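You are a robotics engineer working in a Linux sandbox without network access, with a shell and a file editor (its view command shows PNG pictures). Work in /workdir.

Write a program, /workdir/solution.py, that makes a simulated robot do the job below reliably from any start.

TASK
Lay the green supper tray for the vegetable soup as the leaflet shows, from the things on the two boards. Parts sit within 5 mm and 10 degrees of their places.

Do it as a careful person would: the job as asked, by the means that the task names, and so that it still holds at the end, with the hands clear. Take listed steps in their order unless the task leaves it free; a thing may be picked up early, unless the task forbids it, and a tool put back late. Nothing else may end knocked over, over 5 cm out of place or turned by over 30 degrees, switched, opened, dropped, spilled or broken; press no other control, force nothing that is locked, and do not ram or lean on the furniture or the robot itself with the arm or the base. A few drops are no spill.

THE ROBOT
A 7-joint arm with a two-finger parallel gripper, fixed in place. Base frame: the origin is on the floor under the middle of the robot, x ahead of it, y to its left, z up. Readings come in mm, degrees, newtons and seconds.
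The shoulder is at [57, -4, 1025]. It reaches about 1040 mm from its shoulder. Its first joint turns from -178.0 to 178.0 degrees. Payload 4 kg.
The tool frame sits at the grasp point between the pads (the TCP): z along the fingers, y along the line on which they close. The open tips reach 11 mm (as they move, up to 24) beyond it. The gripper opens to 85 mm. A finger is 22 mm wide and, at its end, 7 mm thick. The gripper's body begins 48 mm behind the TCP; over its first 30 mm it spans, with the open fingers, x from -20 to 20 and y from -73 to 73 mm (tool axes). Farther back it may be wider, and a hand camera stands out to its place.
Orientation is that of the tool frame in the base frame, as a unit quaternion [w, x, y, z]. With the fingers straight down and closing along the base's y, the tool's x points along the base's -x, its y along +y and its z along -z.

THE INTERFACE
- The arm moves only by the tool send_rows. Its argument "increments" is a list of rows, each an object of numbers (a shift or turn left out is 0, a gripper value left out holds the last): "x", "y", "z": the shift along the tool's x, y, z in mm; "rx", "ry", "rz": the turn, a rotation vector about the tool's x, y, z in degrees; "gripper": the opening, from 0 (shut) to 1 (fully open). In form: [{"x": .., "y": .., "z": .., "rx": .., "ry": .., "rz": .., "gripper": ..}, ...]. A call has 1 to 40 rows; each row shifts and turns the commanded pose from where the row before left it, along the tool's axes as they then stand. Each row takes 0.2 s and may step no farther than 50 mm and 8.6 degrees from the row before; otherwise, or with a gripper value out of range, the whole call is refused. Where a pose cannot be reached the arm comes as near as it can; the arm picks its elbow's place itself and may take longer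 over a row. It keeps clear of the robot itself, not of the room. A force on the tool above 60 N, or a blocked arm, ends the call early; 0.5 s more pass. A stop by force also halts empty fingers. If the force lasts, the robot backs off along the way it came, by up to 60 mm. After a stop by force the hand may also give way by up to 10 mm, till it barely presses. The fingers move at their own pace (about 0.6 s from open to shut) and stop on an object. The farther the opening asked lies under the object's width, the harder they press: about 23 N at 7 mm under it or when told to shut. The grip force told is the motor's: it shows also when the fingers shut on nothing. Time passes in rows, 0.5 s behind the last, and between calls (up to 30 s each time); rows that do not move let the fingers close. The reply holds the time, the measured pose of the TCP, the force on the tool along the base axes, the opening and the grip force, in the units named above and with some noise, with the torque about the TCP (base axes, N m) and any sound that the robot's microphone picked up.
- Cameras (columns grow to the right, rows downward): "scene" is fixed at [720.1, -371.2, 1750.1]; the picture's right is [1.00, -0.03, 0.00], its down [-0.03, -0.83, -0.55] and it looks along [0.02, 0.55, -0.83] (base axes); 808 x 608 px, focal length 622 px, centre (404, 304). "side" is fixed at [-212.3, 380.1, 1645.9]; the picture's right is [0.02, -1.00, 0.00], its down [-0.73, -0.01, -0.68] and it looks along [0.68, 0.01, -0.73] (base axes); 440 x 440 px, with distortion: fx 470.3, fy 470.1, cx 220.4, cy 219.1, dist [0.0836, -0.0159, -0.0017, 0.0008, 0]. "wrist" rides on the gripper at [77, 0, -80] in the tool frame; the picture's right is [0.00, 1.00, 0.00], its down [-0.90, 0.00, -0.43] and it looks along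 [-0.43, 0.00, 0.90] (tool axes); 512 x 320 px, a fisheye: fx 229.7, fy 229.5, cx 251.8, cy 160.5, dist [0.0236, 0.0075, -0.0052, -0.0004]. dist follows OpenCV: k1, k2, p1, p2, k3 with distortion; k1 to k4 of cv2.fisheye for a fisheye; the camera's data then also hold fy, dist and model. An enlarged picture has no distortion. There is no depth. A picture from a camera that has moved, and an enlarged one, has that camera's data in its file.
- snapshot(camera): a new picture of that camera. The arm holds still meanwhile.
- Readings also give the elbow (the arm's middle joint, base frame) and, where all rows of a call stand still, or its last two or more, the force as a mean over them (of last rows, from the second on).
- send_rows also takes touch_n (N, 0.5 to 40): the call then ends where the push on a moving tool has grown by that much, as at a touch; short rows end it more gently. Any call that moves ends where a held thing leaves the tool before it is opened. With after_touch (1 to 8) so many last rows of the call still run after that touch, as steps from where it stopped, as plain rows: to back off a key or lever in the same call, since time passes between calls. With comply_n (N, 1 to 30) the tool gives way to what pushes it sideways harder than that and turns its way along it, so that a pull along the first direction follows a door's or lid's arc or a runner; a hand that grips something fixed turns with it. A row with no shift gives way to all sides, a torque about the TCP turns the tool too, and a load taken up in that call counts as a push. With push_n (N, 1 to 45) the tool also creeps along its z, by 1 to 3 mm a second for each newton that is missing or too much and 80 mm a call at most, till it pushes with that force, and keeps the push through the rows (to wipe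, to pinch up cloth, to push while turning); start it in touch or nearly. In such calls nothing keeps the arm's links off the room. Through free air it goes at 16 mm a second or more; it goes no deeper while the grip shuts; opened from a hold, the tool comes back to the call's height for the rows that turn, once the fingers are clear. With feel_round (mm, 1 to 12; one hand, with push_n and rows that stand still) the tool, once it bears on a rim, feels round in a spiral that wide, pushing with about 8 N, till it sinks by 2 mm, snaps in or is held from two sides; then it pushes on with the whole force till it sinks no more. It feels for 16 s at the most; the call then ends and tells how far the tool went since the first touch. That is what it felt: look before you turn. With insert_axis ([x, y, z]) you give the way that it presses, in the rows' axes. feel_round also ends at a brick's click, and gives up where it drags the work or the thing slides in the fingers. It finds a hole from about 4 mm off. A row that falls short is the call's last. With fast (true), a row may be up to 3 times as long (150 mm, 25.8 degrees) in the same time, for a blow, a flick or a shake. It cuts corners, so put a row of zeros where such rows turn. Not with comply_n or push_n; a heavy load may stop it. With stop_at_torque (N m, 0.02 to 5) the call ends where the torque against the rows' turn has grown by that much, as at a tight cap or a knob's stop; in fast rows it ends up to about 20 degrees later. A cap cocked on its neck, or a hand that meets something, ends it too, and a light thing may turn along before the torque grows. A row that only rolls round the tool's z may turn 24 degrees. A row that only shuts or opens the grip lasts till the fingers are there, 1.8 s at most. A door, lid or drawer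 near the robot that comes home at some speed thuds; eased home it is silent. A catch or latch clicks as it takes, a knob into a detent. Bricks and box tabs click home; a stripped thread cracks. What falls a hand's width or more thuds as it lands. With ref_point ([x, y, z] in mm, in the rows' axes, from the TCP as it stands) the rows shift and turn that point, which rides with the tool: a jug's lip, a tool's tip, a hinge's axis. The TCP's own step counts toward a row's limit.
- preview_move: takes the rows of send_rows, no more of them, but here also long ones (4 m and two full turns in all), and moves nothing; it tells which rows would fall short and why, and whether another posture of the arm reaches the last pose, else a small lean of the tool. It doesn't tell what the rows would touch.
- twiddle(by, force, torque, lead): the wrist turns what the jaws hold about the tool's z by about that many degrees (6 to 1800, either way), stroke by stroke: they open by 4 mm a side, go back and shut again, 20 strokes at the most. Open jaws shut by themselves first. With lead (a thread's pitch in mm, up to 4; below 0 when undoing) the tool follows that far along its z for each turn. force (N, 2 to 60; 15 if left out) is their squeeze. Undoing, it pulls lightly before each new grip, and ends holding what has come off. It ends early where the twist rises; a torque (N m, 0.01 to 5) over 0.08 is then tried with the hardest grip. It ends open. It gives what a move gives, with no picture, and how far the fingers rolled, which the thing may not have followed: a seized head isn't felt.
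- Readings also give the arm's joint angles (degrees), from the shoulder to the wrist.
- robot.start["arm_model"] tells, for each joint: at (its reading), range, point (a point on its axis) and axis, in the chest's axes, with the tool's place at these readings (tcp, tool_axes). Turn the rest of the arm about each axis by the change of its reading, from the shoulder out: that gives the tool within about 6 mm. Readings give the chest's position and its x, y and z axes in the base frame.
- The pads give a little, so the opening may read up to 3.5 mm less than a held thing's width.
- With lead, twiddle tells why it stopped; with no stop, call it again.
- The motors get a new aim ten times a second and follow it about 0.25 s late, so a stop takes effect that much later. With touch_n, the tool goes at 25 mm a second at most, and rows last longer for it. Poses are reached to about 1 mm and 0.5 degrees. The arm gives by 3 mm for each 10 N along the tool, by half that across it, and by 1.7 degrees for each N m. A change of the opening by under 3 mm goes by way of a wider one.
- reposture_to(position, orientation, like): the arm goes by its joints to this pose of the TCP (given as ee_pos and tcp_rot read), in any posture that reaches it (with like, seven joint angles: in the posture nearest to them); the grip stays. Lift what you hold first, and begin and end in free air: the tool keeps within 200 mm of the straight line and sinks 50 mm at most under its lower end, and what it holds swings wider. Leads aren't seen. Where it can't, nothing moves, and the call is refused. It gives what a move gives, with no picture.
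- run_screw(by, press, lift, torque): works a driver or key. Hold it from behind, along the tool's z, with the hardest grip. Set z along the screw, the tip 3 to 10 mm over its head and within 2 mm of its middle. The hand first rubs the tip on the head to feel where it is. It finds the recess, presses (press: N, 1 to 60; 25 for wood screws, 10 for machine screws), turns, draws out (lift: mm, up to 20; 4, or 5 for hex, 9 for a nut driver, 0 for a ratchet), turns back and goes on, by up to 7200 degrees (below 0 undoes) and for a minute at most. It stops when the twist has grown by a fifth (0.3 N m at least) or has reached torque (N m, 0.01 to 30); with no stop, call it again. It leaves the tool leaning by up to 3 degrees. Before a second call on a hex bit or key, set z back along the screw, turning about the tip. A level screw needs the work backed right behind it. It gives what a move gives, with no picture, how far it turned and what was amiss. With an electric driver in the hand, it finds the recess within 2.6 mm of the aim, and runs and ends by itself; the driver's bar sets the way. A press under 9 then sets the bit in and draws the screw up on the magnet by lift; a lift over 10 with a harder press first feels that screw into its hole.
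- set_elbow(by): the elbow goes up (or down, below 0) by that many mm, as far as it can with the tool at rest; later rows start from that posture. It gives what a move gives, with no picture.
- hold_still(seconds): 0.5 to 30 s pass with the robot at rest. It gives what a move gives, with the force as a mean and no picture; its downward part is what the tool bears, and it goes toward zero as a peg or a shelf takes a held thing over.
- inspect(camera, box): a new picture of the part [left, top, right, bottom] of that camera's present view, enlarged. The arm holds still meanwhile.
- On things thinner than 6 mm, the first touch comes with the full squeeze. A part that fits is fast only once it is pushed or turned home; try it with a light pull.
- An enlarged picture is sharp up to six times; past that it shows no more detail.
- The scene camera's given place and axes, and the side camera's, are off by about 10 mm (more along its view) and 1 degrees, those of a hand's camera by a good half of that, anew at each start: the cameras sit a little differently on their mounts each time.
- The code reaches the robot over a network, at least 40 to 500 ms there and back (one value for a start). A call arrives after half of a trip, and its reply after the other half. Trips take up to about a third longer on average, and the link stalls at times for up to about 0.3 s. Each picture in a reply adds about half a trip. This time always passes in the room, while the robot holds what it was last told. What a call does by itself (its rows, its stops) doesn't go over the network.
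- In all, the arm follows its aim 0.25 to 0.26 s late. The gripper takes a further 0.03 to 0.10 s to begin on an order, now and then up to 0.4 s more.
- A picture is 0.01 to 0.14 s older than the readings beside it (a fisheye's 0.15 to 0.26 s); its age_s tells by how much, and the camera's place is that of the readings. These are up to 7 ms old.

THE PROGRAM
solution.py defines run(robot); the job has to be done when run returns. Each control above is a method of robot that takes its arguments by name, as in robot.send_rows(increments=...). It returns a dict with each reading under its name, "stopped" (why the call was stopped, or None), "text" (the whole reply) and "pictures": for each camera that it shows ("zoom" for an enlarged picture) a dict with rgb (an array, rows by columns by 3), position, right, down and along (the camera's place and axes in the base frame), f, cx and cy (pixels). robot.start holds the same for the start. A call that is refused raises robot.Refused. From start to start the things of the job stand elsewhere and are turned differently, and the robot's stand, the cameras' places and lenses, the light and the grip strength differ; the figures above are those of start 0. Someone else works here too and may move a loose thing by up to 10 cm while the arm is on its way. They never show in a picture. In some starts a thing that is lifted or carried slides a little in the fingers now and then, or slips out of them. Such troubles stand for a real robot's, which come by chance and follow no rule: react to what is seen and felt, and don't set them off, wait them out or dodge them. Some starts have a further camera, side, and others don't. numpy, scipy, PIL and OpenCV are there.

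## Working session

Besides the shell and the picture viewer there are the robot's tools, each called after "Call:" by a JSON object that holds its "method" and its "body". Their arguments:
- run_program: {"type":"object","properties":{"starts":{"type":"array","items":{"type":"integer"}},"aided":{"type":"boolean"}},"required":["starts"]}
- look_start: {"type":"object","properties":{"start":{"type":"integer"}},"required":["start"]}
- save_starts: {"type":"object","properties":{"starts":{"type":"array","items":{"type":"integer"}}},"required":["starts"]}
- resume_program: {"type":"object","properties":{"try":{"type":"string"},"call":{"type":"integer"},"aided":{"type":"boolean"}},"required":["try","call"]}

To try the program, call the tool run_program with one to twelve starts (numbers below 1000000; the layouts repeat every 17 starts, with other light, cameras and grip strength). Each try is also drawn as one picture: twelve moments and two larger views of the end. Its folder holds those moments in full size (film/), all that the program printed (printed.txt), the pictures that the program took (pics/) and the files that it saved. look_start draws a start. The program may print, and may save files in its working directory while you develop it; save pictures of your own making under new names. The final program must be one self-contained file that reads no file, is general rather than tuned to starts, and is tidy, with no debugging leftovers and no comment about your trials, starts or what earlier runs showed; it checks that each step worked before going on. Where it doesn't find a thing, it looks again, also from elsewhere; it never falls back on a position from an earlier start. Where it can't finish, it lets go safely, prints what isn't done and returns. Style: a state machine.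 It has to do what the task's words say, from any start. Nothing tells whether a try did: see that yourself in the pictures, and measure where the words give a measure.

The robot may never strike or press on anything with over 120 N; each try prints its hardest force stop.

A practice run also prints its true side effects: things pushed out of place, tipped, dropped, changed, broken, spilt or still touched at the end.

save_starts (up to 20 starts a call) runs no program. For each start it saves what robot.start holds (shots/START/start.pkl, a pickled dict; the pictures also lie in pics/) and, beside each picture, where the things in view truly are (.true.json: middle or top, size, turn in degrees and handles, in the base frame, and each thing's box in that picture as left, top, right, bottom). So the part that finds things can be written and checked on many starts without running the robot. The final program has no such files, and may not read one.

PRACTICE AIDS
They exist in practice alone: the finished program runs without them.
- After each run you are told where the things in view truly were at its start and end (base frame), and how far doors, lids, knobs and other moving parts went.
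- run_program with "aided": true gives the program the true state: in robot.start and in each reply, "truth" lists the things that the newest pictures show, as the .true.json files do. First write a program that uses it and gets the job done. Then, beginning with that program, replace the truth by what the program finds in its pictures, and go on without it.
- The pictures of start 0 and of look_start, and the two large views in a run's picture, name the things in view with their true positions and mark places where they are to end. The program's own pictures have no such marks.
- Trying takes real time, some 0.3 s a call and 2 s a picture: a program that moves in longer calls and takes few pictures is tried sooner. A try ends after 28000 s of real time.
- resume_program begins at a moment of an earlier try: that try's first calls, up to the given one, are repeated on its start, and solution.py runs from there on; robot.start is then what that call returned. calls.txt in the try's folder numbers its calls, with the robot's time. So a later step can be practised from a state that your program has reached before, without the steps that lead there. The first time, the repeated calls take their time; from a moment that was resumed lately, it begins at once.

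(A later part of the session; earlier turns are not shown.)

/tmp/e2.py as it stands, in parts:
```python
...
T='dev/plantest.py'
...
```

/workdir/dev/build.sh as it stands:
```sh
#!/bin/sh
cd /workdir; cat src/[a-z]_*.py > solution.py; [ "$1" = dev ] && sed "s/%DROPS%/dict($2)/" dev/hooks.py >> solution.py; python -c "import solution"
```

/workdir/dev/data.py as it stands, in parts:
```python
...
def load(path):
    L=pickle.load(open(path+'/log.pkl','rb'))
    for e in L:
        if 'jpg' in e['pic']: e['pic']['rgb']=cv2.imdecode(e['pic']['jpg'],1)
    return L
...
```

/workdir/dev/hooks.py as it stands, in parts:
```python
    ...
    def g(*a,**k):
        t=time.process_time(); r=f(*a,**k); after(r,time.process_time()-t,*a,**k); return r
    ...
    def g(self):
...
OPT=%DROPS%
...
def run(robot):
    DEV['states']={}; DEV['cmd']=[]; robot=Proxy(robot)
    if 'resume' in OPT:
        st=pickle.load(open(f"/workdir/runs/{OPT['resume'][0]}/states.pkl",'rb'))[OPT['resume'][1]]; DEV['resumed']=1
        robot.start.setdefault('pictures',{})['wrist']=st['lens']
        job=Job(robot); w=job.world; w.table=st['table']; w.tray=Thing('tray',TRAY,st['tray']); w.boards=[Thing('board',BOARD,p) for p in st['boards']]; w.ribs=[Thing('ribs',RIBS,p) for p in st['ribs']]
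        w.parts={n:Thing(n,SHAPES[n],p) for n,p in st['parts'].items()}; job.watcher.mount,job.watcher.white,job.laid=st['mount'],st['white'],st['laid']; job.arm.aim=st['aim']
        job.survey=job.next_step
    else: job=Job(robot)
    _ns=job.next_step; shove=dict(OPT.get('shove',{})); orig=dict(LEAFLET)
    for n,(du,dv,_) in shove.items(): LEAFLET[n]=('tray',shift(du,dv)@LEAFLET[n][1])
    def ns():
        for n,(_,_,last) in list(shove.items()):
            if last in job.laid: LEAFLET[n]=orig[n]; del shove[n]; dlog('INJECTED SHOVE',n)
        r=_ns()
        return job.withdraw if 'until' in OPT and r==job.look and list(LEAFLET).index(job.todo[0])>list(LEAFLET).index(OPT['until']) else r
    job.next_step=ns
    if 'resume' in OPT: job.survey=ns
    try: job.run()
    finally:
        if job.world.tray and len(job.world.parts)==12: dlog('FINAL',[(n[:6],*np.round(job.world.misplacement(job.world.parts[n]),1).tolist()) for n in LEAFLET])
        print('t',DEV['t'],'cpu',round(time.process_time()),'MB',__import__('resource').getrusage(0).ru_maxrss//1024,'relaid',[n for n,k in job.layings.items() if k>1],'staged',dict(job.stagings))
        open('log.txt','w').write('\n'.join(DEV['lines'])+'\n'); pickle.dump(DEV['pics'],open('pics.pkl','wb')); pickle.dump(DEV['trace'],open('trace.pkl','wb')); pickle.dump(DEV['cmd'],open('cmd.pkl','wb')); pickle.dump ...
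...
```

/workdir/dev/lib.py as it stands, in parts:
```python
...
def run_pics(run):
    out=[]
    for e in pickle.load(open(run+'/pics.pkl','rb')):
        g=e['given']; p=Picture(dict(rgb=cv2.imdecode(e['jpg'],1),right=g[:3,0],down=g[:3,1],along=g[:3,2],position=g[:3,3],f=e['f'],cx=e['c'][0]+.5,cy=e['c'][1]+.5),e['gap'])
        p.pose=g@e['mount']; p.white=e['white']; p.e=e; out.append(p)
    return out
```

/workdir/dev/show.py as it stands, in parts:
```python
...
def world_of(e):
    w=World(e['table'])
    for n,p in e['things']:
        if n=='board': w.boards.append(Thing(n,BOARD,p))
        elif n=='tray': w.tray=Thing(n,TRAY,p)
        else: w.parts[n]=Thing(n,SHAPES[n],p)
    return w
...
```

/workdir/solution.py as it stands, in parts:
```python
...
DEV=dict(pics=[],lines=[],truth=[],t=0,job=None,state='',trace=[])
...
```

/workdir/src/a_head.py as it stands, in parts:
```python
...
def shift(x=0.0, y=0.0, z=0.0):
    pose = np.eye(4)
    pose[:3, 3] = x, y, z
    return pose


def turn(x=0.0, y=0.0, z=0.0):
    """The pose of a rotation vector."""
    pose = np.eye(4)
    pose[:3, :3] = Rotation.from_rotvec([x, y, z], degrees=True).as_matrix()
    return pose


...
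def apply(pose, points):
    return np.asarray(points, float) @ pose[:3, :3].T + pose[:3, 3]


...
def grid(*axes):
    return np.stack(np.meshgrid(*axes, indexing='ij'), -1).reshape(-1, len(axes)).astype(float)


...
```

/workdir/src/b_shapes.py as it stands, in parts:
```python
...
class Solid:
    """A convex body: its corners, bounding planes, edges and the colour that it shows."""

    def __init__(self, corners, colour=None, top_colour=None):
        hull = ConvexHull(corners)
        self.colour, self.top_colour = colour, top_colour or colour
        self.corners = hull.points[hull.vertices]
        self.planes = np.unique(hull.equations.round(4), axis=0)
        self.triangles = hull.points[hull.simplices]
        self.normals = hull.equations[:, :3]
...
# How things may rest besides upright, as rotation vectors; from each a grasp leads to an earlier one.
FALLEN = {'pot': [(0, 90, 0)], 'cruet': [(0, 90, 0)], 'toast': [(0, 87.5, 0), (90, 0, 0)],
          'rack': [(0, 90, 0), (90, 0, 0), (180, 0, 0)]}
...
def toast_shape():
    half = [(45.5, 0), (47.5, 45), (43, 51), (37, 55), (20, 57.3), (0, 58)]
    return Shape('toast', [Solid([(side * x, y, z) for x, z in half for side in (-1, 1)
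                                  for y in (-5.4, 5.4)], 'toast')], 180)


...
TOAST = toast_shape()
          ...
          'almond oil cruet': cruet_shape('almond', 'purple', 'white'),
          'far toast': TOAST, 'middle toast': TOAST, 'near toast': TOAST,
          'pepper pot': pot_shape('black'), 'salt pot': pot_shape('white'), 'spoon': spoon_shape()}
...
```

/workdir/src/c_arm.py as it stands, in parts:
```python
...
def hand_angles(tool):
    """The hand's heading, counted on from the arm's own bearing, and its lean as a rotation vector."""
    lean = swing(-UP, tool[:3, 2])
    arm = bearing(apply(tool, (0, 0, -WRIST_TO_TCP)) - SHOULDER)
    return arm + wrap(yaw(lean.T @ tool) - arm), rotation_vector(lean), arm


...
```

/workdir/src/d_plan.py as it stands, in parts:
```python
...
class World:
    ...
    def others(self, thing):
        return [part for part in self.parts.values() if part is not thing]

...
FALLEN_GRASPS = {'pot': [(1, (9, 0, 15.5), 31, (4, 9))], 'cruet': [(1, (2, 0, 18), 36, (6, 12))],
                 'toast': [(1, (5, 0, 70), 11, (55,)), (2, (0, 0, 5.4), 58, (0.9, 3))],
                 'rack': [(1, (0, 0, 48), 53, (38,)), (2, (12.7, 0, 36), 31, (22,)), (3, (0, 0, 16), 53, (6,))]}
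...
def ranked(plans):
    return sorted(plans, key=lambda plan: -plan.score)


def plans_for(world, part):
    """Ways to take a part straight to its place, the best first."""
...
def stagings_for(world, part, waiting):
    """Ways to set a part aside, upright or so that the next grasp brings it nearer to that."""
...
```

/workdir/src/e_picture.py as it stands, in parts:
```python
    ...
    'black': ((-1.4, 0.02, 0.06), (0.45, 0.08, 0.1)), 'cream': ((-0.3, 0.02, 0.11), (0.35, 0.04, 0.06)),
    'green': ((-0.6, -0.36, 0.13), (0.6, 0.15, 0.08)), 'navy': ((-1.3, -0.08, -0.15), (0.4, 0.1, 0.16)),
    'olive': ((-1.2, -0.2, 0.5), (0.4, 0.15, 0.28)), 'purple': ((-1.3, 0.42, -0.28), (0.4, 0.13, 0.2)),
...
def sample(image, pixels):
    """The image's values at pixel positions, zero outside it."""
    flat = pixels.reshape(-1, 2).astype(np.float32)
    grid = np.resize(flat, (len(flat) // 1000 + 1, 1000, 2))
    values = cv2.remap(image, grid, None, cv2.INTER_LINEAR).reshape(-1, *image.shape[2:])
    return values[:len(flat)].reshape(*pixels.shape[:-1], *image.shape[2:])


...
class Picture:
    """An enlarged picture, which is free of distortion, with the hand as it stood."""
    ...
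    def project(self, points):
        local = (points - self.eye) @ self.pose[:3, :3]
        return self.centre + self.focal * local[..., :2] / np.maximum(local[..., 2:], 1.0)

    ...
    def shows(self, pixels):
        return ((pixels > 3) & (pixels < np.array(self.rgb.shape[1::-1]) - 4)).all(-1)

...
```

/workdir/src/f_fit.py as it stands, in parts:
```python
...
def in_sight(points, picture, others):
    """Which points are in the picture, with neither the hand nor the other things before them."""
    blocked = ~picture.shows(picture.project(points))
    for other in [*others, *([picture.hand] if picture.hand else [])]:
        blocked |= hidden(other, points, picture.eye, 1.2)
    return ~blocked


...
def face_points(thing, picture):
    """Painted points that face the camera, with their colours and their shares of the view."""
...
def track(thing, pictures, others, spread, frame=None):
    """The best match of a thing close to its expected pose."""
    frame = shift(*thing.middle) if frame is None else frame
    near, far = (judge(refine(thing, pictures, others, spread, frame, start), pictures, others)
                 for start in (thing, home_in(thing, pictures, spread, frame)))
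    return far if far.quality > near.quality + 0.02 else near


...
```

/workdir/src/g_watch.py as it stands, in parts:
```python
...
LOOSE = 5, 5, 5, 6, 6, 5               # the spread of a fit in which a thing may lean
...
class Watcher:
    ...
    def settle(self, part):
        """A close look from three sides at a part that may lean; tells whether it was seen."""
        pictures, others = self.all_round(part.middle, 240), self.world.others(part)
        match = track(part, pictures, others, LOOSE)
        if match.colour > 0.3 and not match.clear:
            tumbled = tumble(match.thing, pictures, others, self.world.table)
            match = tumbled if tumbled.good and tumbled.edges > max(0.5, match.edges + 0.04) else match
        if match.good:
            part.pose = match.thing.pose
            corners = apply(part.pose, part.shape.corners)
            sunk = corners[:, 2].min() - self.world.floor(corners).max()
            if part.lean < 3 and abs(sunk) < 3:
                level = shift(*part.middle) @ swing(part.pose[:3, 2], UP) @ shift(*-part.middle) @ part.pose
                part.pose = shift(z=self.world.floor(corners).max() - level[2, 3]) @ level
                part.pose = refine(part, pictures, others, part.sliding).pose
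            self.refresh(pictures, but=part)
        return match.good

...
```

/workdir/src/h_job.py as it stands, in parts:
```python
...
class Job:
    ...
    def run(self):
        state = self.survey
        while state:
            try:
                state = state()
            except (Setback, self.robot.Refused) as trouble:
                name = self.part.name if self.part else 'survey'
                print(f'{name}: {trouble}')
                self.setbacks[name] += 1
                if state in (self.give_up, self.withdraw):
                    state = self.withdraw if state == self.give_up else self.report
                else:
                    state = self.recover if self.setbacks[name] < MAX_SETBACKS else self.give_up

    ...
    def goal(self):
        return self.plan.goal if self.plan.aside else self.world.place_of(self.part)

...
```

View /workdir/pics/a.png

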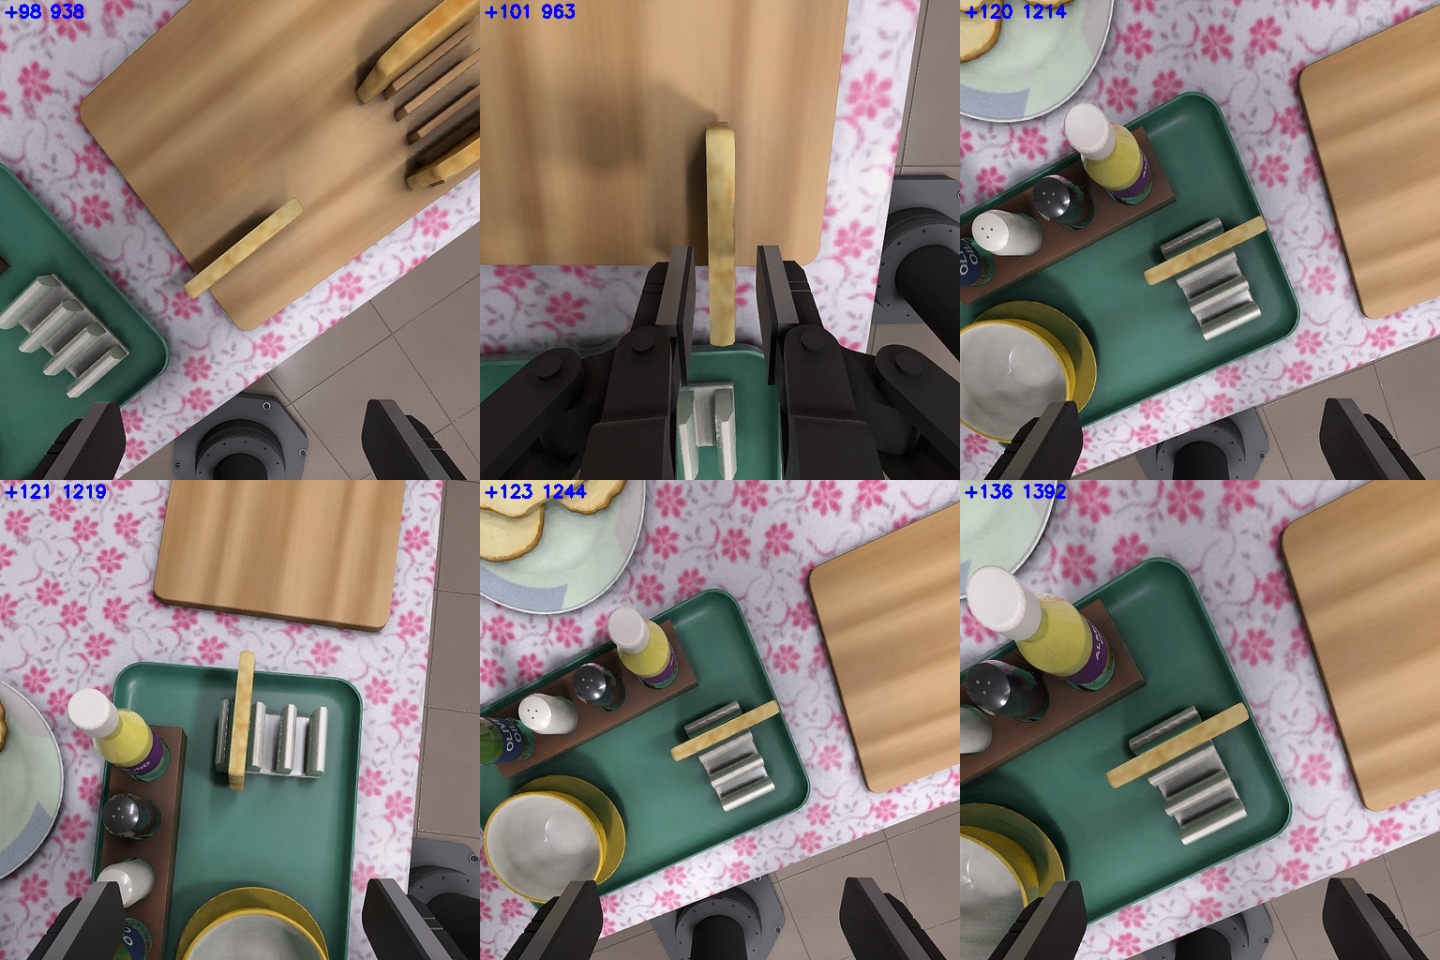

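```bash
cd /workdir; cat > dev/margins.py <<'E'
import re,glob,sys,collections,numpy as np
D=collections.defaultdict(list)
for f in sorted(glob.glob('runs/0[23]*/log.txt')):
    run=f.split('/')[1]
    if int(run[:3])<int(sys.argv[1]): continue
    for l in open(f):
        m=re.match(r'\s*[\d.]+\s+(track|search|tumble) (.*?) n(\d) ([\d.]+)/([\d.]+)/([\d.]+) (NOTGOOD)? at .* ERR \[(.*?)\]',l)
        if not m: continue
        e=np.array(m[8].split(),float)
        if np.linalg.norm(e)<4 and m[1]=='track' and float(m[6])>.3: D[m[2].split()[-1] if 'toast' in m[2] and 'rack' not in m[2] else m[2]].append((float(m[4]),float(m[5]),run,bool(m[7])))
for n,v in D.items():
    e,c=np.array([x[:2] for x in v]).T
    worst=collections.defaultdict(list)
    for x in v: worst[x[2]].append(x[1])
    w=sorted((np.percentile(q,10).round(2),r[4:]) for r,q in worst.items())[:3]
    print(f'{n:17s} n{len(v):4d} edges p1/5/50 {np.percentile(e,[1,5,50]).round(2)} colour {np.percentile(c,[1,5,50]).round(2)} notgood {sum(x[3] for x in v)}',[(float(a),b) for a,b in w])
E
python dev/margins.py 25; ls runs/*/pics.pkl | wc -l
```

```text
cruet block       n 219 edges p1/5/50 [0.71 0.76 0.85] colour [0.48 0.5  0.62] notgood 0 [(0.48, 'start132'), (0.48, 'start215'), (0.5, 'start132')]
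tray              n  84 edges p1/5/50 [0.8  0.82 0.9 ] colour [0.78 0.78 0.86] notgood 0 [(0.78, 'start207'), (0.78, 'start213'), (0.78, 'start216')]
salt pot          n 164 edges p1/5/50 [0.54 0.57 0.76] colour [0.27 0.47 0.76] notgood 1 [(0.27, 'start130'), (0.42, 'start215'), (0.5, 'start133')]
pepper pot        n 150 edges p1/5/50 [0.51 0.59 0.72] colour [0.25 0.26 0.53] notgood 0 [(0.27, 'start213'), (0.29, 'start207'), (0.29, 'start214')]
olive oil cruet   n 158 edges p1/5/50 [0.58 0.62 0.72] colour [0.49 0.51 0.71] notgood 0 [(0.51, 'start130'), (0.52, 'start130'), (0.52, 'start217')]
toast             n 379 edges p1/5/50 [0.47 0.63 0.8 ] colour [0.16 0.27 0.79] notgood 16 [(0.16, 'start218'), (0.71, 'start208'), (0.73, 'start131')]
almond oil cruet  n 136 edges p1/5/50 [0.57 0.62 0.75] colour [0.59 0.64 0.79] notgood 0 [(0.58, 'start132'), (0.63, 'start217'), (0.64, 'start133')]
saucer            n 190 edges p1/5/50 [0.55 0.69 0.86] colour [0.07 0.26 0.88] notgood 8 [(0.09, 'start132'), (0.4, 'start220'), (0.42, 'start131')]
bowl              n 154 edges p1/5/50 [0.82 0.84 0.88] colour [0.59 0.64 0.78] notgood 0 [(0.58, 'start216'), (0.64, 'start207'), (0.64, 'start219')]
toast rack        n 176 edges p1/5/50 [0.48 0.51 0.62] colour [0.3  0.34 0.69] notgood 2 [(0.3, 'start131'), (0.38, 'start212'), (0.43, 'start208')]
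spoon             n 114 edges p1/5/50 [0.71 0.74 0.85] colour [0.63 0.65 0.72] notgood 0 [(0.65, 'start207'), (0.65, 'start220'), (0.66, 'start208')]
43
```

```bash
cd /workdir; cat > dev/t_tones.py <<'E'
from dev.lib import *
from dev.show import world_of
import glob,sys,collections
names=sys.argv[1].split(',')
for run in sorted(glob.glob('runs/0[23]*/pics.pkl')):
    run=run[:-9]
    if int(run[5:8])<int(sys.argv[2]): continue
    E=pickle.load(open(run+'/pics.pkl','rb'))
    rev=[i for i,e in enumerate(E) if 'review' in e['state']][-3:]
    if not rev: continue
    D=collections.defaultdict(list)
    for i in rev:
        e=E[i]; g=e['given']; p=Picture(dict(rgb=cv2.imdecode(e['jpg'],1),right=g[:3,0],down=g[:3,1],along=g[:3,2],position=g[:3,3],f=e['f'],cx=e['c'][0]+.5,cy=e['c'][1]+.5),e['gap']); p.pose=g@e['mount']; p.white=e['white']
        w=world_of(e)
        for th in w.others(None)+[w.tray]:
            pts,col,sh=face_points(th,p); ok=in_sight(pts,p,w.others(th)); T=sample(p.tones,p.project(pts))
            for c in names: D[c]+=list(T[ok&(col==c)])
    print(run[5:],'white',E[-1]['white'].round().astype(int),*[f"{c} {np.median(D[c],0)[:3].round(2)}" for c in names])
E
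python -m dev.t_tones toast,yellow,green,walnut 19
```

```text
020_start120 white [207 189 195] toast [-0.51  0.21  0.59] yellow [-0.67  0.14  0.87] green [-0.86 -0.4   0.16] walnut [-1.16  0.18  0.22]
020_start121 white [179 166 174] toast [-0.53  0.23  0.6 ] yellow [-0.6   0.14  0.86] green [-0.81 -0.41  0.16] walnut [-1.15  0.22  0.23]
020_start122 white [188 184 194] toast [-0.53  0.23  0.59] yellow [-0.6   0.15  0.86] green [-0.84 -0.39  0.15] walnut [-1.13  0.2   0.21]
020_start124 white [198 184 188] toast [-0.59  0.19  0.54] yellow [-0.73  0.13  0.86] green [-0.88 -0.43  0.17] walnut [-1.3   0.14  0.27]
021_start124 white [198 184 188] toast [-0.52  0.22  0.57] yellow [-0.58  0.15  0.9 ] green [-0.79 -0.42  0.16] walnut [-1.11  0.2   0.23]
025_start131 white [176 173 186] toast [-0.58  0.2   0.55] yellow [-0.61  0.14  0.87] green [-0.86 -0.41  0.15] walnut [-1.15  0.21  0.22]
026_start132 white [233 217 215] toast [-0.38  0.2   0.6 ] yellow [-0.44  0.1   0.85] green [-0.65 -0.41  0.17] walnut [-0.95  0.19  0.22]
030_start207 white [168 160 164] toast [-0.55  0.23  0.61] yellow [-0.67  0.15  0.89] green [-0.87 -0.41  0.17] walnut [-1.15  0.21  0.23]
030_start208 white [209 195 199] toast [-0.46  0.18  0.54] yellow [-0.74  0.13  0.87] green [-0.82 -0.46  0.18] walnut [-1.3   0.16  0.27]
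030_start212 white [216 202 196] toast [-0.57  0.18  0.56] yellow [-0.78  0.13  0.89] green [-0.88 -0.43  0.17] walnut [-1.28  0.12  0.27]
030_start213 white [169 161 171] toast [-0.63  0.24  0.61] yellow [-0.63  0.14  0.87] green [-0.87 -0.4   0.16] walnut [-1.18  0.2   0.22]
032_start214 white [191 182 187] toast [-0.61  0.24  0.6 ] yellow [-0.59  0.15  0.85] green [-0.82 -0.39  0.15] walnut [-1.15  0.22  0.23]
032_start215 white [192 192 209] toast [-0.43  0.22  0.59] yellow [-0.6   0.14  0.83] green [-0.76 -0.37  0.14] walnut [-1.14  0.19  0.19]
032_start216 white [179 165 169] toast [-0.55  0.22  0.59] yellow [-0.55  0.14  0.83] green [-0.83 -0.4   0.17] walnut [-1.2   0.22  0.23]
032_start217 white [223 215 223] toast [-0.53  0.18  0.54] yellow [-0.7   0.13  0.86] green [-0.79 -0.43  0.17] walnut [-1.18  0.14  0.25]
033_start218 white [199 192 204] toast [-0.57  0.22  0.58] yellow [-0.66  0.14  0.85] green [-0.89 -0.42  0.16] walnut [-1.24  0.2   0.21]
033_start219 white [203 188 201] toast [-0.53  0.21  0.59] yellow [-0.64  0.13  0.85] green [-0.86 -0.42  0.16] walnut [-1.2   0.2   0.21]
033_start220 white [180 175 183] toast [-0.55  0.23  0.63] yellow [-0.62  0.14  0.87] green [-0.83 -0.41  0.16] walnut [-1.16  0.2   0.22]
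033_start221 white [192 182 189] toast [-0.54  0.23  0.59] yellow [-0.61  0.15  0.88] green [-0.85 -0.42  0.16] walnut [-1.16  0.2   0.22]
```

```bash
cd /workdir; cat > dev/t_flip.py <<'E'
from dev.lib import *
from dev.show import world_of
P=run_pics('runs/033_start218')
for ids,pose in (((98,99,100),(671.2,95.4,-45)),((120,121,122),(603,247,-45)),((123,124,125),(603,247,-45))):
    pics=[P[i] for i in ids]; w=world_of(pics[0].e); th=w.parts['far toast']; o=w.others(th)
    th.pose=shift(pose[0],pose[1],739)@turn(z=pose[2])
    a=track(th,pics,o,LOOSE)
    fl=replace(th,pose=a.thing.pose@shift(z=th.shape.height)@turn(x=180)); b=track(fl,pics,o,LOOSE)
    T=[]
    for p in pics:
        pts=apply(b.thing.pose,grid(np.arange(-40,41,5),[-3,0,3],[0])); T+=list(sample(p.tones,p.project(pts)))
    print(ids,f'{a.edges:.2f}/{a.colour:.2f} flipped {b.edges:.2f}/{b.colour:.2f} lean {b.thing.lean:.0f}',np.median(T,0).round(2),np.std(T,0).round(2))
E
python -m dev.t_flip; grep -n "top_colour" src/*.py
```

```text
(98, 99, 100) 0.70/0.29 flipped 0.74/0.30 lean 176 [-0.13  0.11  0.43  0.  ] [0.07 0.03 0.04 0.  ]
(120, 121, 122) 0.80/0.15 flipped 0.86/0.17 lean 176 [-0.16  0.12  0.44  0.  ] [0.1  0.03 0.05 0.  ]
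(123, 124, 125) 0.77/0.14 flipped 0.83/0.17 lean 176 [-0.18  0.11  0.43  0.  ] [0.07 0.03 0.04 0.  ]
src/b_shapes.py:7:    def __init__(self, corners, colour=None, top_colour=None):
src/b_shapes.py:9:        self.colour, self.top_colour = colour, top_colour or colour
src/f_fit.py:54:            colours.append(np.where(outward[:, 2] > 0.95, solid.top_colour, solid.colour))
```

```bash
cd /workdir; cat > /tmp/e1.py <<'E'
from dev.ed import *
sub('src/b_shapes.py','''    def __init__(self, corners, colour=None, top_colour=None):
        hull = ConvexHull(corners)
        self.colour, self.top_colour = colour, top_colour or colour
''','''    def __init__(self, corners, colour=None, top=None, foot=None):
        hull = ConvexHull(corners)
        self.colour, self.top, self.foot = colour, top or colour, foot or colour
''')
sub('src/b_shapes.py',"the colour that it shows.","the colours of its sides, top and foot.")
sub('src/b_shapes.py',"'toast': [(0, 87.5, 0), (90, 0, 0)],","'toast': [(0, 87.5, 0), (90, 0, 0), (180, 0, 0)],")
sub('src/b_shapes.py',"for y in (-5.4, 5.4)], 'toast')], 180)","for y in (-5.4, 5.4)], 'toast', foot='crumb')], 180)")
sub('src/f_fit.py',"np.where(outward[:, 2] > 0.95, solid.top_colour, solid.colour))","np.select([outward[:, 2] > 0.95, outward[:, 2] < -0.95],\n                                     [solid.top, solid.foot], solid.colour))")
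sub('src/d_plan.py',"(2, (0, 0, 5.4), 58, (0.9, 3))],","(2, (0, 0, 5.4), 58, (0.9, 3)), (3, (0, 0, 44), 11, (32,))],")
sub('src/e_picture.py',"""    'green': ((-0.6, -0.36, 0.13), (0.6, 0.15, 0.08)),""","""    'crumb': ((-0.35, 0.12, 0.44), (0.5, 0.04, 0.07)),
    'green': ((-0.6, -0.36, 0.13), (0.6, 0.15, 0.08)),""")
sub('src/g_watch.py','''            match = tumbled if tumbled.good and tumbled.edges > max(0.5, match.edges + 0.04) else match
''','''            match = tumbled if tumbled.good and tumbled.edges > max(0.5, match.edges + 0.04) else match
        if part.shape is TOAST:    # its outline is much the same upside down
            flipped = track(replace(part, pose=match.thing.pose @ TOAST.rests[-1]), pictures, others, LOOSE)
            match = flipped if flipped.clear and flipped.quality > match.quality + 0.06 else match
''')
E
PYTHONPATH=$PYTHONPATH:/workdir python /tmp/e1.py
cat > dev/t_flip.py <<'E'
from dev.lib import *
from dev.show import world_of
import glob
def test(tag,pics,th,o):
    a=track(th,pics,o,LOOSE); b=track(replace(th,pose=a.thing.pose@TOAST.rests[-1]),pics,o,LOOSE)
    print(tag,f'{a.edges:.2f}/{a.colour:.2f} flipped {b.edges:.2f}/{b.colour:.2f} dq {b.quality-a.quality:.2f}')
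P=run_pics('runs/033_start218')
for ids,pose in (((98,99,100),(671.2,95.4,-45)),((120,121,122),(603,247,-45)),((123,124,125),(603,247,-45))):
    pics=[P[i] for i in ids]; w=world_of(pics[0].e); th=w.parts['far toast']; o=w.others(th)
    th.pose=shift(pose[0],pose[1],739)@turn(z=pose[2]); test('UPSIDE',pics,th,o)
for run in ('032_start214','032_start217','030_start212','026_start132','033_start220'):
    P=run_pics('runs/'+run)
    for n in ('far toast','middle toast','near toast'):
        ids=[i for i,p in enumerate(P) if p.e['state']==n+' check'][-3:]; pics=[P[i] for i in ids]; w=world_of(pics[0].e); th=w.parts[n]; test(run+' '+n,pics,th,w.others(th))
    ids=[i for i,p in enumerate(P) if p.e['state'].endswith('survey')][-6:]; w=world_of([p for p in P if 'look' in p.e['state']][0].e)
    for n in ('far toast','middle toast','near toast'):
        th=w.parts[n]; test(run+' board '+n,[P[i] for i in ids],th,w.others(th))
E
python -m dev.t_flip
```

```text
UPSIDE 0.70/0.29 flipped 0.74/0.84 dq 0.16
UPSIDE 0.80/0.15 flipped 0.86/0.77 dq 0.22
UPSIDE 0.77/0.14 flipped 0.83/0.77 dq 0.23
032_start214 far toast 0.74/0.77 flipped 0.67/0.16 dq -0.23
032_start214 middle toast 0.75/0.80 flipped 0.67/0.15 dq -0.24
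032_start214 near toast 0.79/0.81 flipped 0.70/0.15 dq -0.24
032_start214 board far toast 0.71/0.88 flipped 0.63/0.15 dq -0.24
032_start214 board middle toast 0.68/0.87 flipped 0.67/0.26 dq -0.15
032_start214 board near toast 0.70/0.86 flipped 0.61/0.15 dq -0.25
032_start217 far toast 0.79/0.74 flipped 0.68/0.31 dq -0.19
032_start217 middle toast 0.75/0.76 flipped 0.65/0.31 dq -0.19
032_start217 near toast 0.78/0.76 flipped 0.69/0.34 dq -0.17
032_start217 board far toast 0.68/0.87 flipped 0.58/0.27 dq -0.20
032_start217 board middle toast 0.66/0.82 flipped 0.64/0.25 dq -0.17
032_start217 board near toast 0.61/0.84 flipped 0.52/0.23 dq -0.21
030_start212 far toast 0.80/0.73 flipped 0.72/0.26 dq -0.20
030_start212 middle toast 0.80/0.73 flipped 0.71/0.26 dq -0.20
030_start212 near toast 0.78/0.74 flipped 0.70/0.28 dq -0.19
030_start212 board far toast 0.67/0.87 flipped 0.59/0.18 dq -0.23
030_start212 board middle toast 0.62/0.83 flipped 0.55/0.16 dq -0.23
030_start212 board near toast 0.69/0.86 flipped 0.63/0.30 dq -0.17
026_start132 far toast 0.82/0.76 flipped 0.75/0.29 dq -0.18
026_start132 middle toast 0.83/0.81 flipped 0.76/0.33 dq -0.16
026_start132 near toast 0.82/0.78 flipped 0.74/0.32 dq -0.17
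026_start132 board far toast 0.73/0.89 flipped 0.63/0.35 dq -0.17
026_start132 board middle toast 0.65/0.75 flipped 0.55/0.34 dq -0.18
026_start132 board near toast 0.74/0.84 flipped 0.67/0.36 dq -0.15
033_start220 far toast 0.83/0.73 flipped 0.73/0.24 dq -0.21
033_start220 middle toast 0.83/0.77 flipped 0.74/0.20 dq -0.22
033_start220 near toast 0.83/0.76 flipped 0.74/0.22 dq -0.22
033_start220 board far toast 0.68/0.78 flipped 0.59/0.11 dq -0.26
033_start220 board middle toast 0.70/0.86 flipped 0.66/0.29 dq -0.16
033_start220 board near toast 0.67/0.64 flipped 0.56/0.18 dq -0.24
```

```bash
cd /workdir; sed -n 5,17p src/e_picture.py; grep -n " 90[0-9]\.\| 89[0-9]\." runs/033_start218/calls.txt | cut -c1-150 | head; head -3 runs/033_start218/calls.txt | cut -c1-200; cat > dev/t_flip2.py <<'E'
from dev.lib import *
from dev.show import world_of
P=run_pics('runs/033_start218')
for i,pose in ((98,(671.2,95.4,-45)),(120,(603,247,-45))):
    w=world_of(P[i].e); th=w.parts['far toast']; th.pose=shift(pose[0],pose[1],739)@turn(z=pose[2])@TOAST.rests[-1]
    t=time.time(); pl=ranked(plans_for(w,th)+stagings_for(w,th,th))
    for p in pl[:3]: print(round(p.score,1),p.aside,p.grasp.width,p.goal[2,:3].round(1),hand_angles(th.pose@p.grasp.tool)[1].round(),hand_angles(p.goal@p.twist@p.grasp.tool)[1].round(),time.time()-t)
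E
python -m dev.t_flip2
```

```text
# Brightness, redness and yellowness of each colour, and how widely each of the three varies.
COLOURS = {
    'almond': ((-0.55, 0.08, 0.62), (0.35, 0.06, 0.18)), 'beech': ((-0.6, 0.21, 0.34), (0.4, 0.05, 0.07)),
    'black': ((-1.4, 0.02, 0.06), (0.45, 0.08, 0.1)), 'cream': ((-0.3, 0.02, 0.11), (0.35, 0.04, 0.06)),
    'crumb': ((-0.35, 0.12, 0.44), (0.5, 0.04, 0.07)),
    'green': ((-0.6, -0.36, 0.13), (0.6, 0.15, 0.08)), 'navy': ((-1.3, -0.08, -0.15), (0.4, 0.1, 0.16)),
    'olive': ((-1.2, -0.2, 0.5), (0.4, 0.15, 0.28)), 'purple': ((-1.3, 0.42, -0.28), (0.4, 0.13, 0.2)),
    'red': ((-0.95, 0.48, 0.33), (0.4, 0.1, 0.1)), 'steel': ((-0.5, 0.02, 0.1), (0.45, 0.04, 0.06)),
    'toast': ((-0.7, 0.28, 0.63), (0.7, 0.07, 0.13)), 'walnut': ((-1.15, 0.25, 0.21), (0.4, 0.07, 0.08)),
    'white': ((-0.15, 0.02, 0.09), (0.45, 0.05, 0.07)), 'yellow': ((-0.55, 0.19, 0.97), (0.4, 0.05, 0.22)),
}
GLARE_SPREAD = np.float32([0.3, 3, 0.3])    # how much more they vary where the picture is overexposed
TONE_AXES = np.array([[1 / 3, 1 / 3, 1 / 3], [1, -1, 0], [0, 1, -1]])
374:374 891.2 s send_rows
375:375 893.4 s send_rows
376:376 893.5 s inspect
377:377 894.8 s send_rows
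378:378 896.6 s send_rows
379:379 896.7 s inspect
380:380 900.8 s send_rows
381:381 902.4 s send_rows
382:382 904.6 s send_rows
383:383 905.8 s send_rows
1 0.1 s inspect
2 13.2 s reposture_to
3 14.0 s send_rows
14.1 True 11 [-1.  0.  0.] [-28. -28.   0.] [53. -0.  0.] 10.63729739189148
14.1 True 11 [-1.  0.  0.] [-28. -28.   0.] [53.  0.  0.] 10.638615608215332
14.0 True 11 [-1.  0.  0.] [-30. -30.   0.] [50. -0.  0.] 10.63982081413269
3.8 True 11 [-1.  0.  0.] [-28. -28.   0.] [53. -0.  0.] 10.138245820999146
3.8 True 11 [-1.  0.  0.] [-28. -28.   0.] [53.  0.  0.] 10.139043807983398
3.6 True 11 [-1.  0.  0.] [-35. -35.   0.] [42.  0.  0.] 10.13982343673706
```

```bash
cd /workdir; cat > /tmp/e1.py <<'E'
from dev.ed import *
cut('src/e_picture.py',"    'crumb': ((","}\nGLARE","""    'crumb': ((-0.35, 0.12, 0.44), (0.5, 0.04, 0.07)), 'green': ((-0.6, -0.36, 0.13), (0.6, 0.15, 0.08)),
    'navy': ((-1.3, -0.08, -0.15), (0.4, 0.1, 0.16)), 'olive': ((-1.2, -0.2, 0.5), (0.4, 0.15, 0.28)),
    'purple': ((-1.3, 0.42, -0.28), (0.4, 0.13, 0.2)), 'red': ((-0.95, 0.48, 0.33), (0.4, 0.1, 0.1)),
    'steel': ((-0.5, 0.02, 0.1), (0.45, 0.04, 0.06)), 'toast': ((-0.7, 0.28, 0.63), (0.7, 0.07, 0.13)),
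    'walnut': ((-1.15, 0.25, 0.21), (0.4, 0.07, 0.08)), 'white': ((-0.15, 0.02, 0.09), (0.45, 0.05, 0.07)),
    'yellow': ((-0.55, 0.19, 0.97), (0.4, 0.05, 0.22)),
""")
sub('dev/hooks.py',"job.arm.aim=st['aim']","job.arm.aim=st['aim'] if len(OPT['resume'])<3 else job.arm.aim")
E
PYTHONPATH=$PYTHONPATH:/workdir python /tmp/e1.py; sed -n 5,17p src/e_picture.py; sh dev/build.sh dev "resume=('033_start218','far toast',1),until='far toast'"; awk 'length>120' src/*.py
```

```text
# Brightness, redness and yellowness of each colour, and how widely each of the three varies.
COLOURS = {
    'almond': ((-0.55, 0.08, 0.62), (0.35, 0.06, 0.18)), 'beech': ((-0.6, 0.21, 0.34), (0.4, 0.05, 0.07)),
    'black': ((-1.4, 0.02, 0.06), (0.45, 0.08, 0.1)), 'cream': ((-0.3, 0.02, 0.11), (0.35, 0.04, 0.06)),
    'crumb': ((-0.35, 0.12, 0.44), (0.5, 0.04, 0.07)), 'green': ((-0.6, -0.36, 0.13), (0.6, 0.15, 0.08)),
    'navy': ((-1.3, -0.08, -0.15), (0.4, 0.1, 0.16)), 'olive': ((-1.2, -0.2, 0.5), (0.4, 0.15, 0.28)),
    'purple': ((-1.3, 0.42, -0.28), (0.4, 0.13, 0.2)), 'red': ((-0.95, 0.48, 0.33), (0.4, 0.1, 0.1)),
    'steel': ((-0.5, 0.02, 0.1), (0.45, 0.04, 0.06)), 'toast': ((-0.7, 0.28, 0.63), (0.7, 0.07, 0.13)),
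    'walnut': ((-1.15, 0.25, 0.21), (0.4, 0.07, 0.08)), 'white': ((-0.15, 0.02, 0.09), (0.45, 0.05, 0.07)),
    'yellow': ((-0.55, 0.19, 0.97), (0.4, 0.05, 0.22)),
}
GLARE_SPREAD = np.float32([0.3, 3, 0.3])    # how much more they vary where the picture is overexposed
TONE_AXES = np.array([[1 / 3, 1 / 3, 1 / 3], [1, -1, 0], [0, 1, -1]])
```

Call:
{"method": "resume_program", "body": {"try": "033_start218", "call": 381, "aided": true}}

```text
start 218: the program ran to its end; ended at 997 s after 42 calls; force stops 0; side effects: none; picture: runs/034_start218/film.png
truly, at the start (base frame, mm): green supper tray middle [533.0, 320.0, 738.0], turned -43.0 degrees; cruet block middle [809.0, 122.0, 752.0], turned -46.0 degrees; olive oil cruet middle [696.0, 131.0, 797.0], turned -46.0 degrees; salt pot middle [645.0, 83.0, 769.0], turned -46.0 degrees; pepper pot middle [744.0, 81.0, 769.0], turned -46.0 degrees; almond oil cruet middle [694.0, 32.0, 797.0], turned -46.0 degrees; yellow saucer middle [264.0, 678.0, 749.0], turned -49.0 degrees; yellow bowl middle [361.0, 568.0, 766.0], turned -49.0 degrees; toast rack middle [280.0, 498.0, 754.0], turned 41.0 degrees; toast half middle [768.0, -60.0, 768.0], turned -46.0 degrees; toast half middle [794.0, -35.0, 768.0], turned -46.0 degrees; toast half middle [820.0, -10.0, 768.0], turned -46.0 degrees; yellow spoon middle [193.0, 595.0, 750.0], turned -49.0 degrees; beech board middle [282.0, 599.0, 734.0], turned -49.0 degrees; tumbler middle [268.0, 863.0, 776.0], turned -45.0 degrees
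truly, at the end (base frame, mm): green supper tray middle [534.0, 321.0, 738.0], turned -43.0 degrees; cruet block middle [580.0, 370.0, 747.0], turned -42.0 degrees; olive oil cruet middle [527.0, 419.0, 798.0], turned -42.0 degrees; salt pot middle [563.0, 386.0, 770.0], turned -43.0 degrees; pepper pot middle [597.0, 354.0, 770.0], turned -51.0 degrees; almond oil cruet middle [635.0, 320.0, 798.0], turned -40.0 degrees; yellow saucer middle [263.0, 678.0, 749.0], turned -49.0 degrees; yellow bowl middle [453.0, 355.0, 761.0], turned -41.0 degrees; toast rack middle [584.0, 229.0, 749.0], turned -42.0 degrees; toast half middle [768.0, -60.0, 768.0], turned -46.0 degrees; toast half middle [601.0, 249.0, 769.0], turned -42.0 degrees; toast half middle [820.0, -10.0, 768.0], turned -46.0 degrees; yellow spoon middle [193.0, 595.0, 750.0], turned -49.0 degrees; beech board middle [776.0, 56.0, 742.0], turned -46.0 degrees; bread slice middle [746.0, 473.0, 769.0]; bread plate middle [728.0, 468.0, 749.0], turned -45.0 degrees
Not done: middle toast, near toast, spoon.
t 997.2 cpu 23 MB 223 relaid [] staged {}
```

```bash
cd /workdir; python - <<'E'
import pickle,glob,numpy as np
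for f in sorted(glob.glob('shots/*/start.pkl'))[:20]:
    s=pickle.load(open(f,'rb')); print(f.split('/')[1], s['chest position'], s['arm_model']['joints'][1]['point'] if 'joints' in s['arm_model'] else list(s['arm_model'])[:5], end=' | ')
E
echo; grep -h calibrate runs/03[0-3]*/log.txt | cut -c1-150
```

```text
0 [0.1, 0.1, 1025.0] ['at', 'range', 'point', 'axis', 'slides'] | 1 [-0.1, -0.1, 1024.9] ['at', 'range', 'point', 'axis', 'slides'] | 10 [-0.1, 0.1, 1024.7] ['at', 'range', 'point', 'axis', 'slides'] | 11 [-0.1, 0.0, 1024.9] ['at', 'range', 'point', 'axis', 'slides'] | 12 [0.1, 0.0, 1024.8] ['at', 'range', 'point', 'axis', 'slides'] | 13 [0.1, 0.0, 1024.9] ['at', 'range', 'point', 'axis', 'slides'] | 14 [0.1, -0.1, 1024.9] ['at', 'range', 'point', 'axis', 'slides'] | 15 [0.0, -0.1, 1024.8] ['at', 'range', 'point', 'axis', 'slides'] | 16 [-0.1, -0.0, 1024.9] ['at', 'range', 'point', 'axis', 'slides'] | 2 [-0.0, 0.1, 1024.7] ['at', 'range', 'point', 'axis', 'slides'] | 3 [-0.1, 0.1, 1024.7] ['at', 'range', 'point', 'axis', 'slides'] | 4 [0.1, -0.1, 1024.7] ['at', 'range', 'point', 'axis', 'slides'] | 5 [-0.1, 0.1, 1024.8] ['at', 'range', 'point', 'axis', 'slides'] | 6 [0.1, 0.1, 1024.7] ['at', 'range', 'point', 'axis', 'slides'] | 7 [0.1, -0.1, 1024.7] ['at', 'range', 'point', 'axis', 'slides'] | 8 [0.0, -0.0, 1024.7] ['at', 'range', 'point', 'axis', 'slides'] | 9 [-0.2, -0.3, 1024.8] ['at', 'range', 'point', 'axis', 'slides'] | 
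  53.1    calibrate (array([0.6, 2.3, 2.3]), array([ 0.02, -0.36,  0.15]), 730.1)
  45.0    calibrate (array([-0.7, -0.2,  5.5]), array([0.2 , 0.17, 0.62]), 730.4)
  45.2    calibrate (array([ 0.3, -1.8, -5.1]), array([-0.33, -0.05, -0.08]), 730.3)
  47.4    calibrate (array([ -2.3,  -6.1, -11.1]), array([ 0.35, -0.31, -0.39]), 730.6)
  46.8    calibrate (array([  1.8,  -5.8, -11.3]), array([ 0.1 ,  0.2 , -0.12]), 730.3)
  49.4    calibrate (array([-5.1, -2.3, -9.4]), array([-0.24,  0.25,  0.03]), 730.3)
  54.3    calibrate (array([-3.1, -2.6,  4.3]), array([-0.17, -0.31, -0.21]), 730.1)
  48.6    calibrate (array([-2.2,  2.3,  1.6]), array([ 0.07, -0.5 , -0.15]), 730.2)
  46.1    calibrate (array([-0.5, -0.2,  3.1]), array([ 0.19, -0.39,  0.63]), 729.8)
  50.6    calibrate (array([-1.4,  4. ,  7. ]), array([-0.3 ,  0.22, -0.11]), 730.2)
  48.6    calibrate (array([-4.8, -2.1, -0.4]), array([ 0.43, -0.35, -0.01]), 730.0)
  47.8    calibrate (array([-0.9, -1.6,  1.8]), array([-0.01,  0.36, -0.16]), 730.2)
```

```bash
cd /workdir; sed -n 113,200p src/e_picture.py
```

```text
def colour_match(tones, colour):
    middle, spread = np.float32(COLOURS[colour])
    off = (tones[..., :3] - middle) / (spread * (1 + tones[..., 3:] * GLARE_SPREAD))
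    return 1 / (1 + ((off ** 2).sum(-1) / 4) ** 2)


def edge_contrast(slopes, angle):
    """The squared gradient across an edge that runs at this angle, less that along it."""
    xx, xy, yy = np.moveaxis(slopes, -1, 0)
    along = xx * np.cos(angle) ** 2 + xy * np.sin(2 * angle) + yy * np.sin(angle) ** 2
    return np.maximum(xx + yy - 5 * along, 0)


def edge_match(contrast):
    return contrast / (contrast + 0.03 ** 2)


def white_of(pictures):
    """The colour of the cloth's ground, which is the commonest bright and nearly grey one."""
    pixels = np.vstack([picture.rgb[::4, ::4][picture.free[::4, ::4] > 0] for picture in pictures]) + 1.0
    pixels, white = pixels[pixels.max(1) < 254], np.ones(3)
    for spread in (0.3, 0.12, 0.08):
        grey = pixels[np.ptp(np.log(pixels / white), axis=1) < spread]
        white = np.median(grey[grey.sum(1) >= np.median(grey.sum(1))], axis=0)
    return white


def peak_offset(before, peak, after):
    """Where the parabola through three samples has its top."""
    return 0.5 * (before - after) / np.minimum(before - 2 * peak + after, -1e-9)


def cloth_matches(pictures, table, reach):
    """Pairs of rays, from two pictures each, to the same spot of the tablecloth's print."""
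    half, size = 20, 1300
    origin = np.append(np.mean([picture.eye[:2] for picture in pictures], axis=0) - size / 2, table)
    ground = origin + np.dstack([*np.meshgrid(np.arange(size), np.arange(size)), np.zeros((size, size))])
    plans = []
    for picture in pictures:
        pixels = picture.project(ground).astype(np.float32)
        sharp = cv2.remap(picture.free, pixels, None, cv2.INTER_NEAREST) & (picture.scale(ground) > 0.45)
        plans.append((cv2.remap(picture.tones[..., 1].copy(), pixels, None, cv2.INTER_CUBIC),
                      cv2.erode(sharp, np.ones((2 * half, 2 * half)))))
    matches = []
    for a, (plan, usable) in enumerate(plans):
        spots = cv2.goodFeaturesToTrack(plan, 250, 0.05, 20, mask=usable, blockSize=11)
        for (x, y), b in product([] if spots is None else spots[:, 0].astype(int), range(a + 1, len(plans))):
            wide = half + reach
            if not (plans[b][1][y, x] and wide <= min(x, y) and max(x, y) < size - wide):
                continue
            likeness = cv2.matchTemplate(plans[b][0][y - wide:y + wide + 1, x - wide:x + wide + 1],
                                         plan[y - half:y + half + 1, x - half:x + half + 1], cv2.TM_CCOEFF_NORMED)
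            _, best, _, (i, j) = cv2.minMaxLoc(likeness)
            if best > 0.85 and 0 < min(i, j) and max(i, j) < 2 * reach:
                moved = (i - reach + peak_offset(*likeness[j, i - 1:i + 2]),
                         j - reach + peak_offset(*likeness[j - 1:j + 2, i]), 0)
                matches.append([[k, *pictures[k].rays(pictures[k].project(spot[None]))[0]]
                                for k, spot in ((a, ground[y, x]), (b, ground[y, x] + moved))])
    return np.array(matches).reshape(-1, 2, 4)


def calibrate(pictures, table):
    """How the hand camera sits on its mount and how high the table is; None if the pictures don't tell."""
    def mount(values):
        return shift(*values[:3]) @ turn(*values[3:6])

    def misfit(values):
        poses = np.array([picture.given @ mount(values) for picture in pictures])[matches[..., 0].astype(int)]
        rays = np.einsum('mkij,mkj->mki', poses[..., :3, :3], matches[..., 1:])
        spots = poses[..., :2, 3] + rays[..., :2] * ((values[6] - poses[..., 2, 3]) / rays[..., 2])[..., None]
        return (spots[:, 0] - spots[:, 1]).ravel()

    values = np.array([0, 0, 0, 0, 0, 0, table], float)
    for reach, tolerance in ((25, 2.0), (3, 0.4)):
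        matches = cloth_matches(pictures, values[6], reach)
        if len(matches) < 60:
            return None
        values = least_squares(misfit, values, loss='cauchy', f_scale=tolerance).x
        for picture in pictures:
            picture.pose = picture.given @ mount(values)
    return (mount(values), float(values[6])) if np.median(np.abs(misfit(values))) < 0.7 else None
```

```bash
cd /workdir; cat > /tmp/e1.py <<'E'
from dev.ed import *
sub('src/h_job.py',"except (Setback, self.robot.Refused) as trouble:","except Exception as trouble:    # a setback, a refused call, or pictures that allow no fit")
E
PYTHONPATH=$PYTHONPATH:/workdir python /tmp/e1.py; sh dev/build.sh; awk 'length>120' solution.py; grep -c "DEV" solution.py; cp solution.py dev/plain_v2.py; df -h /workdir | tail -1
```

```text
0
/dev/vda        252G  5.1G   77G   7% /
```

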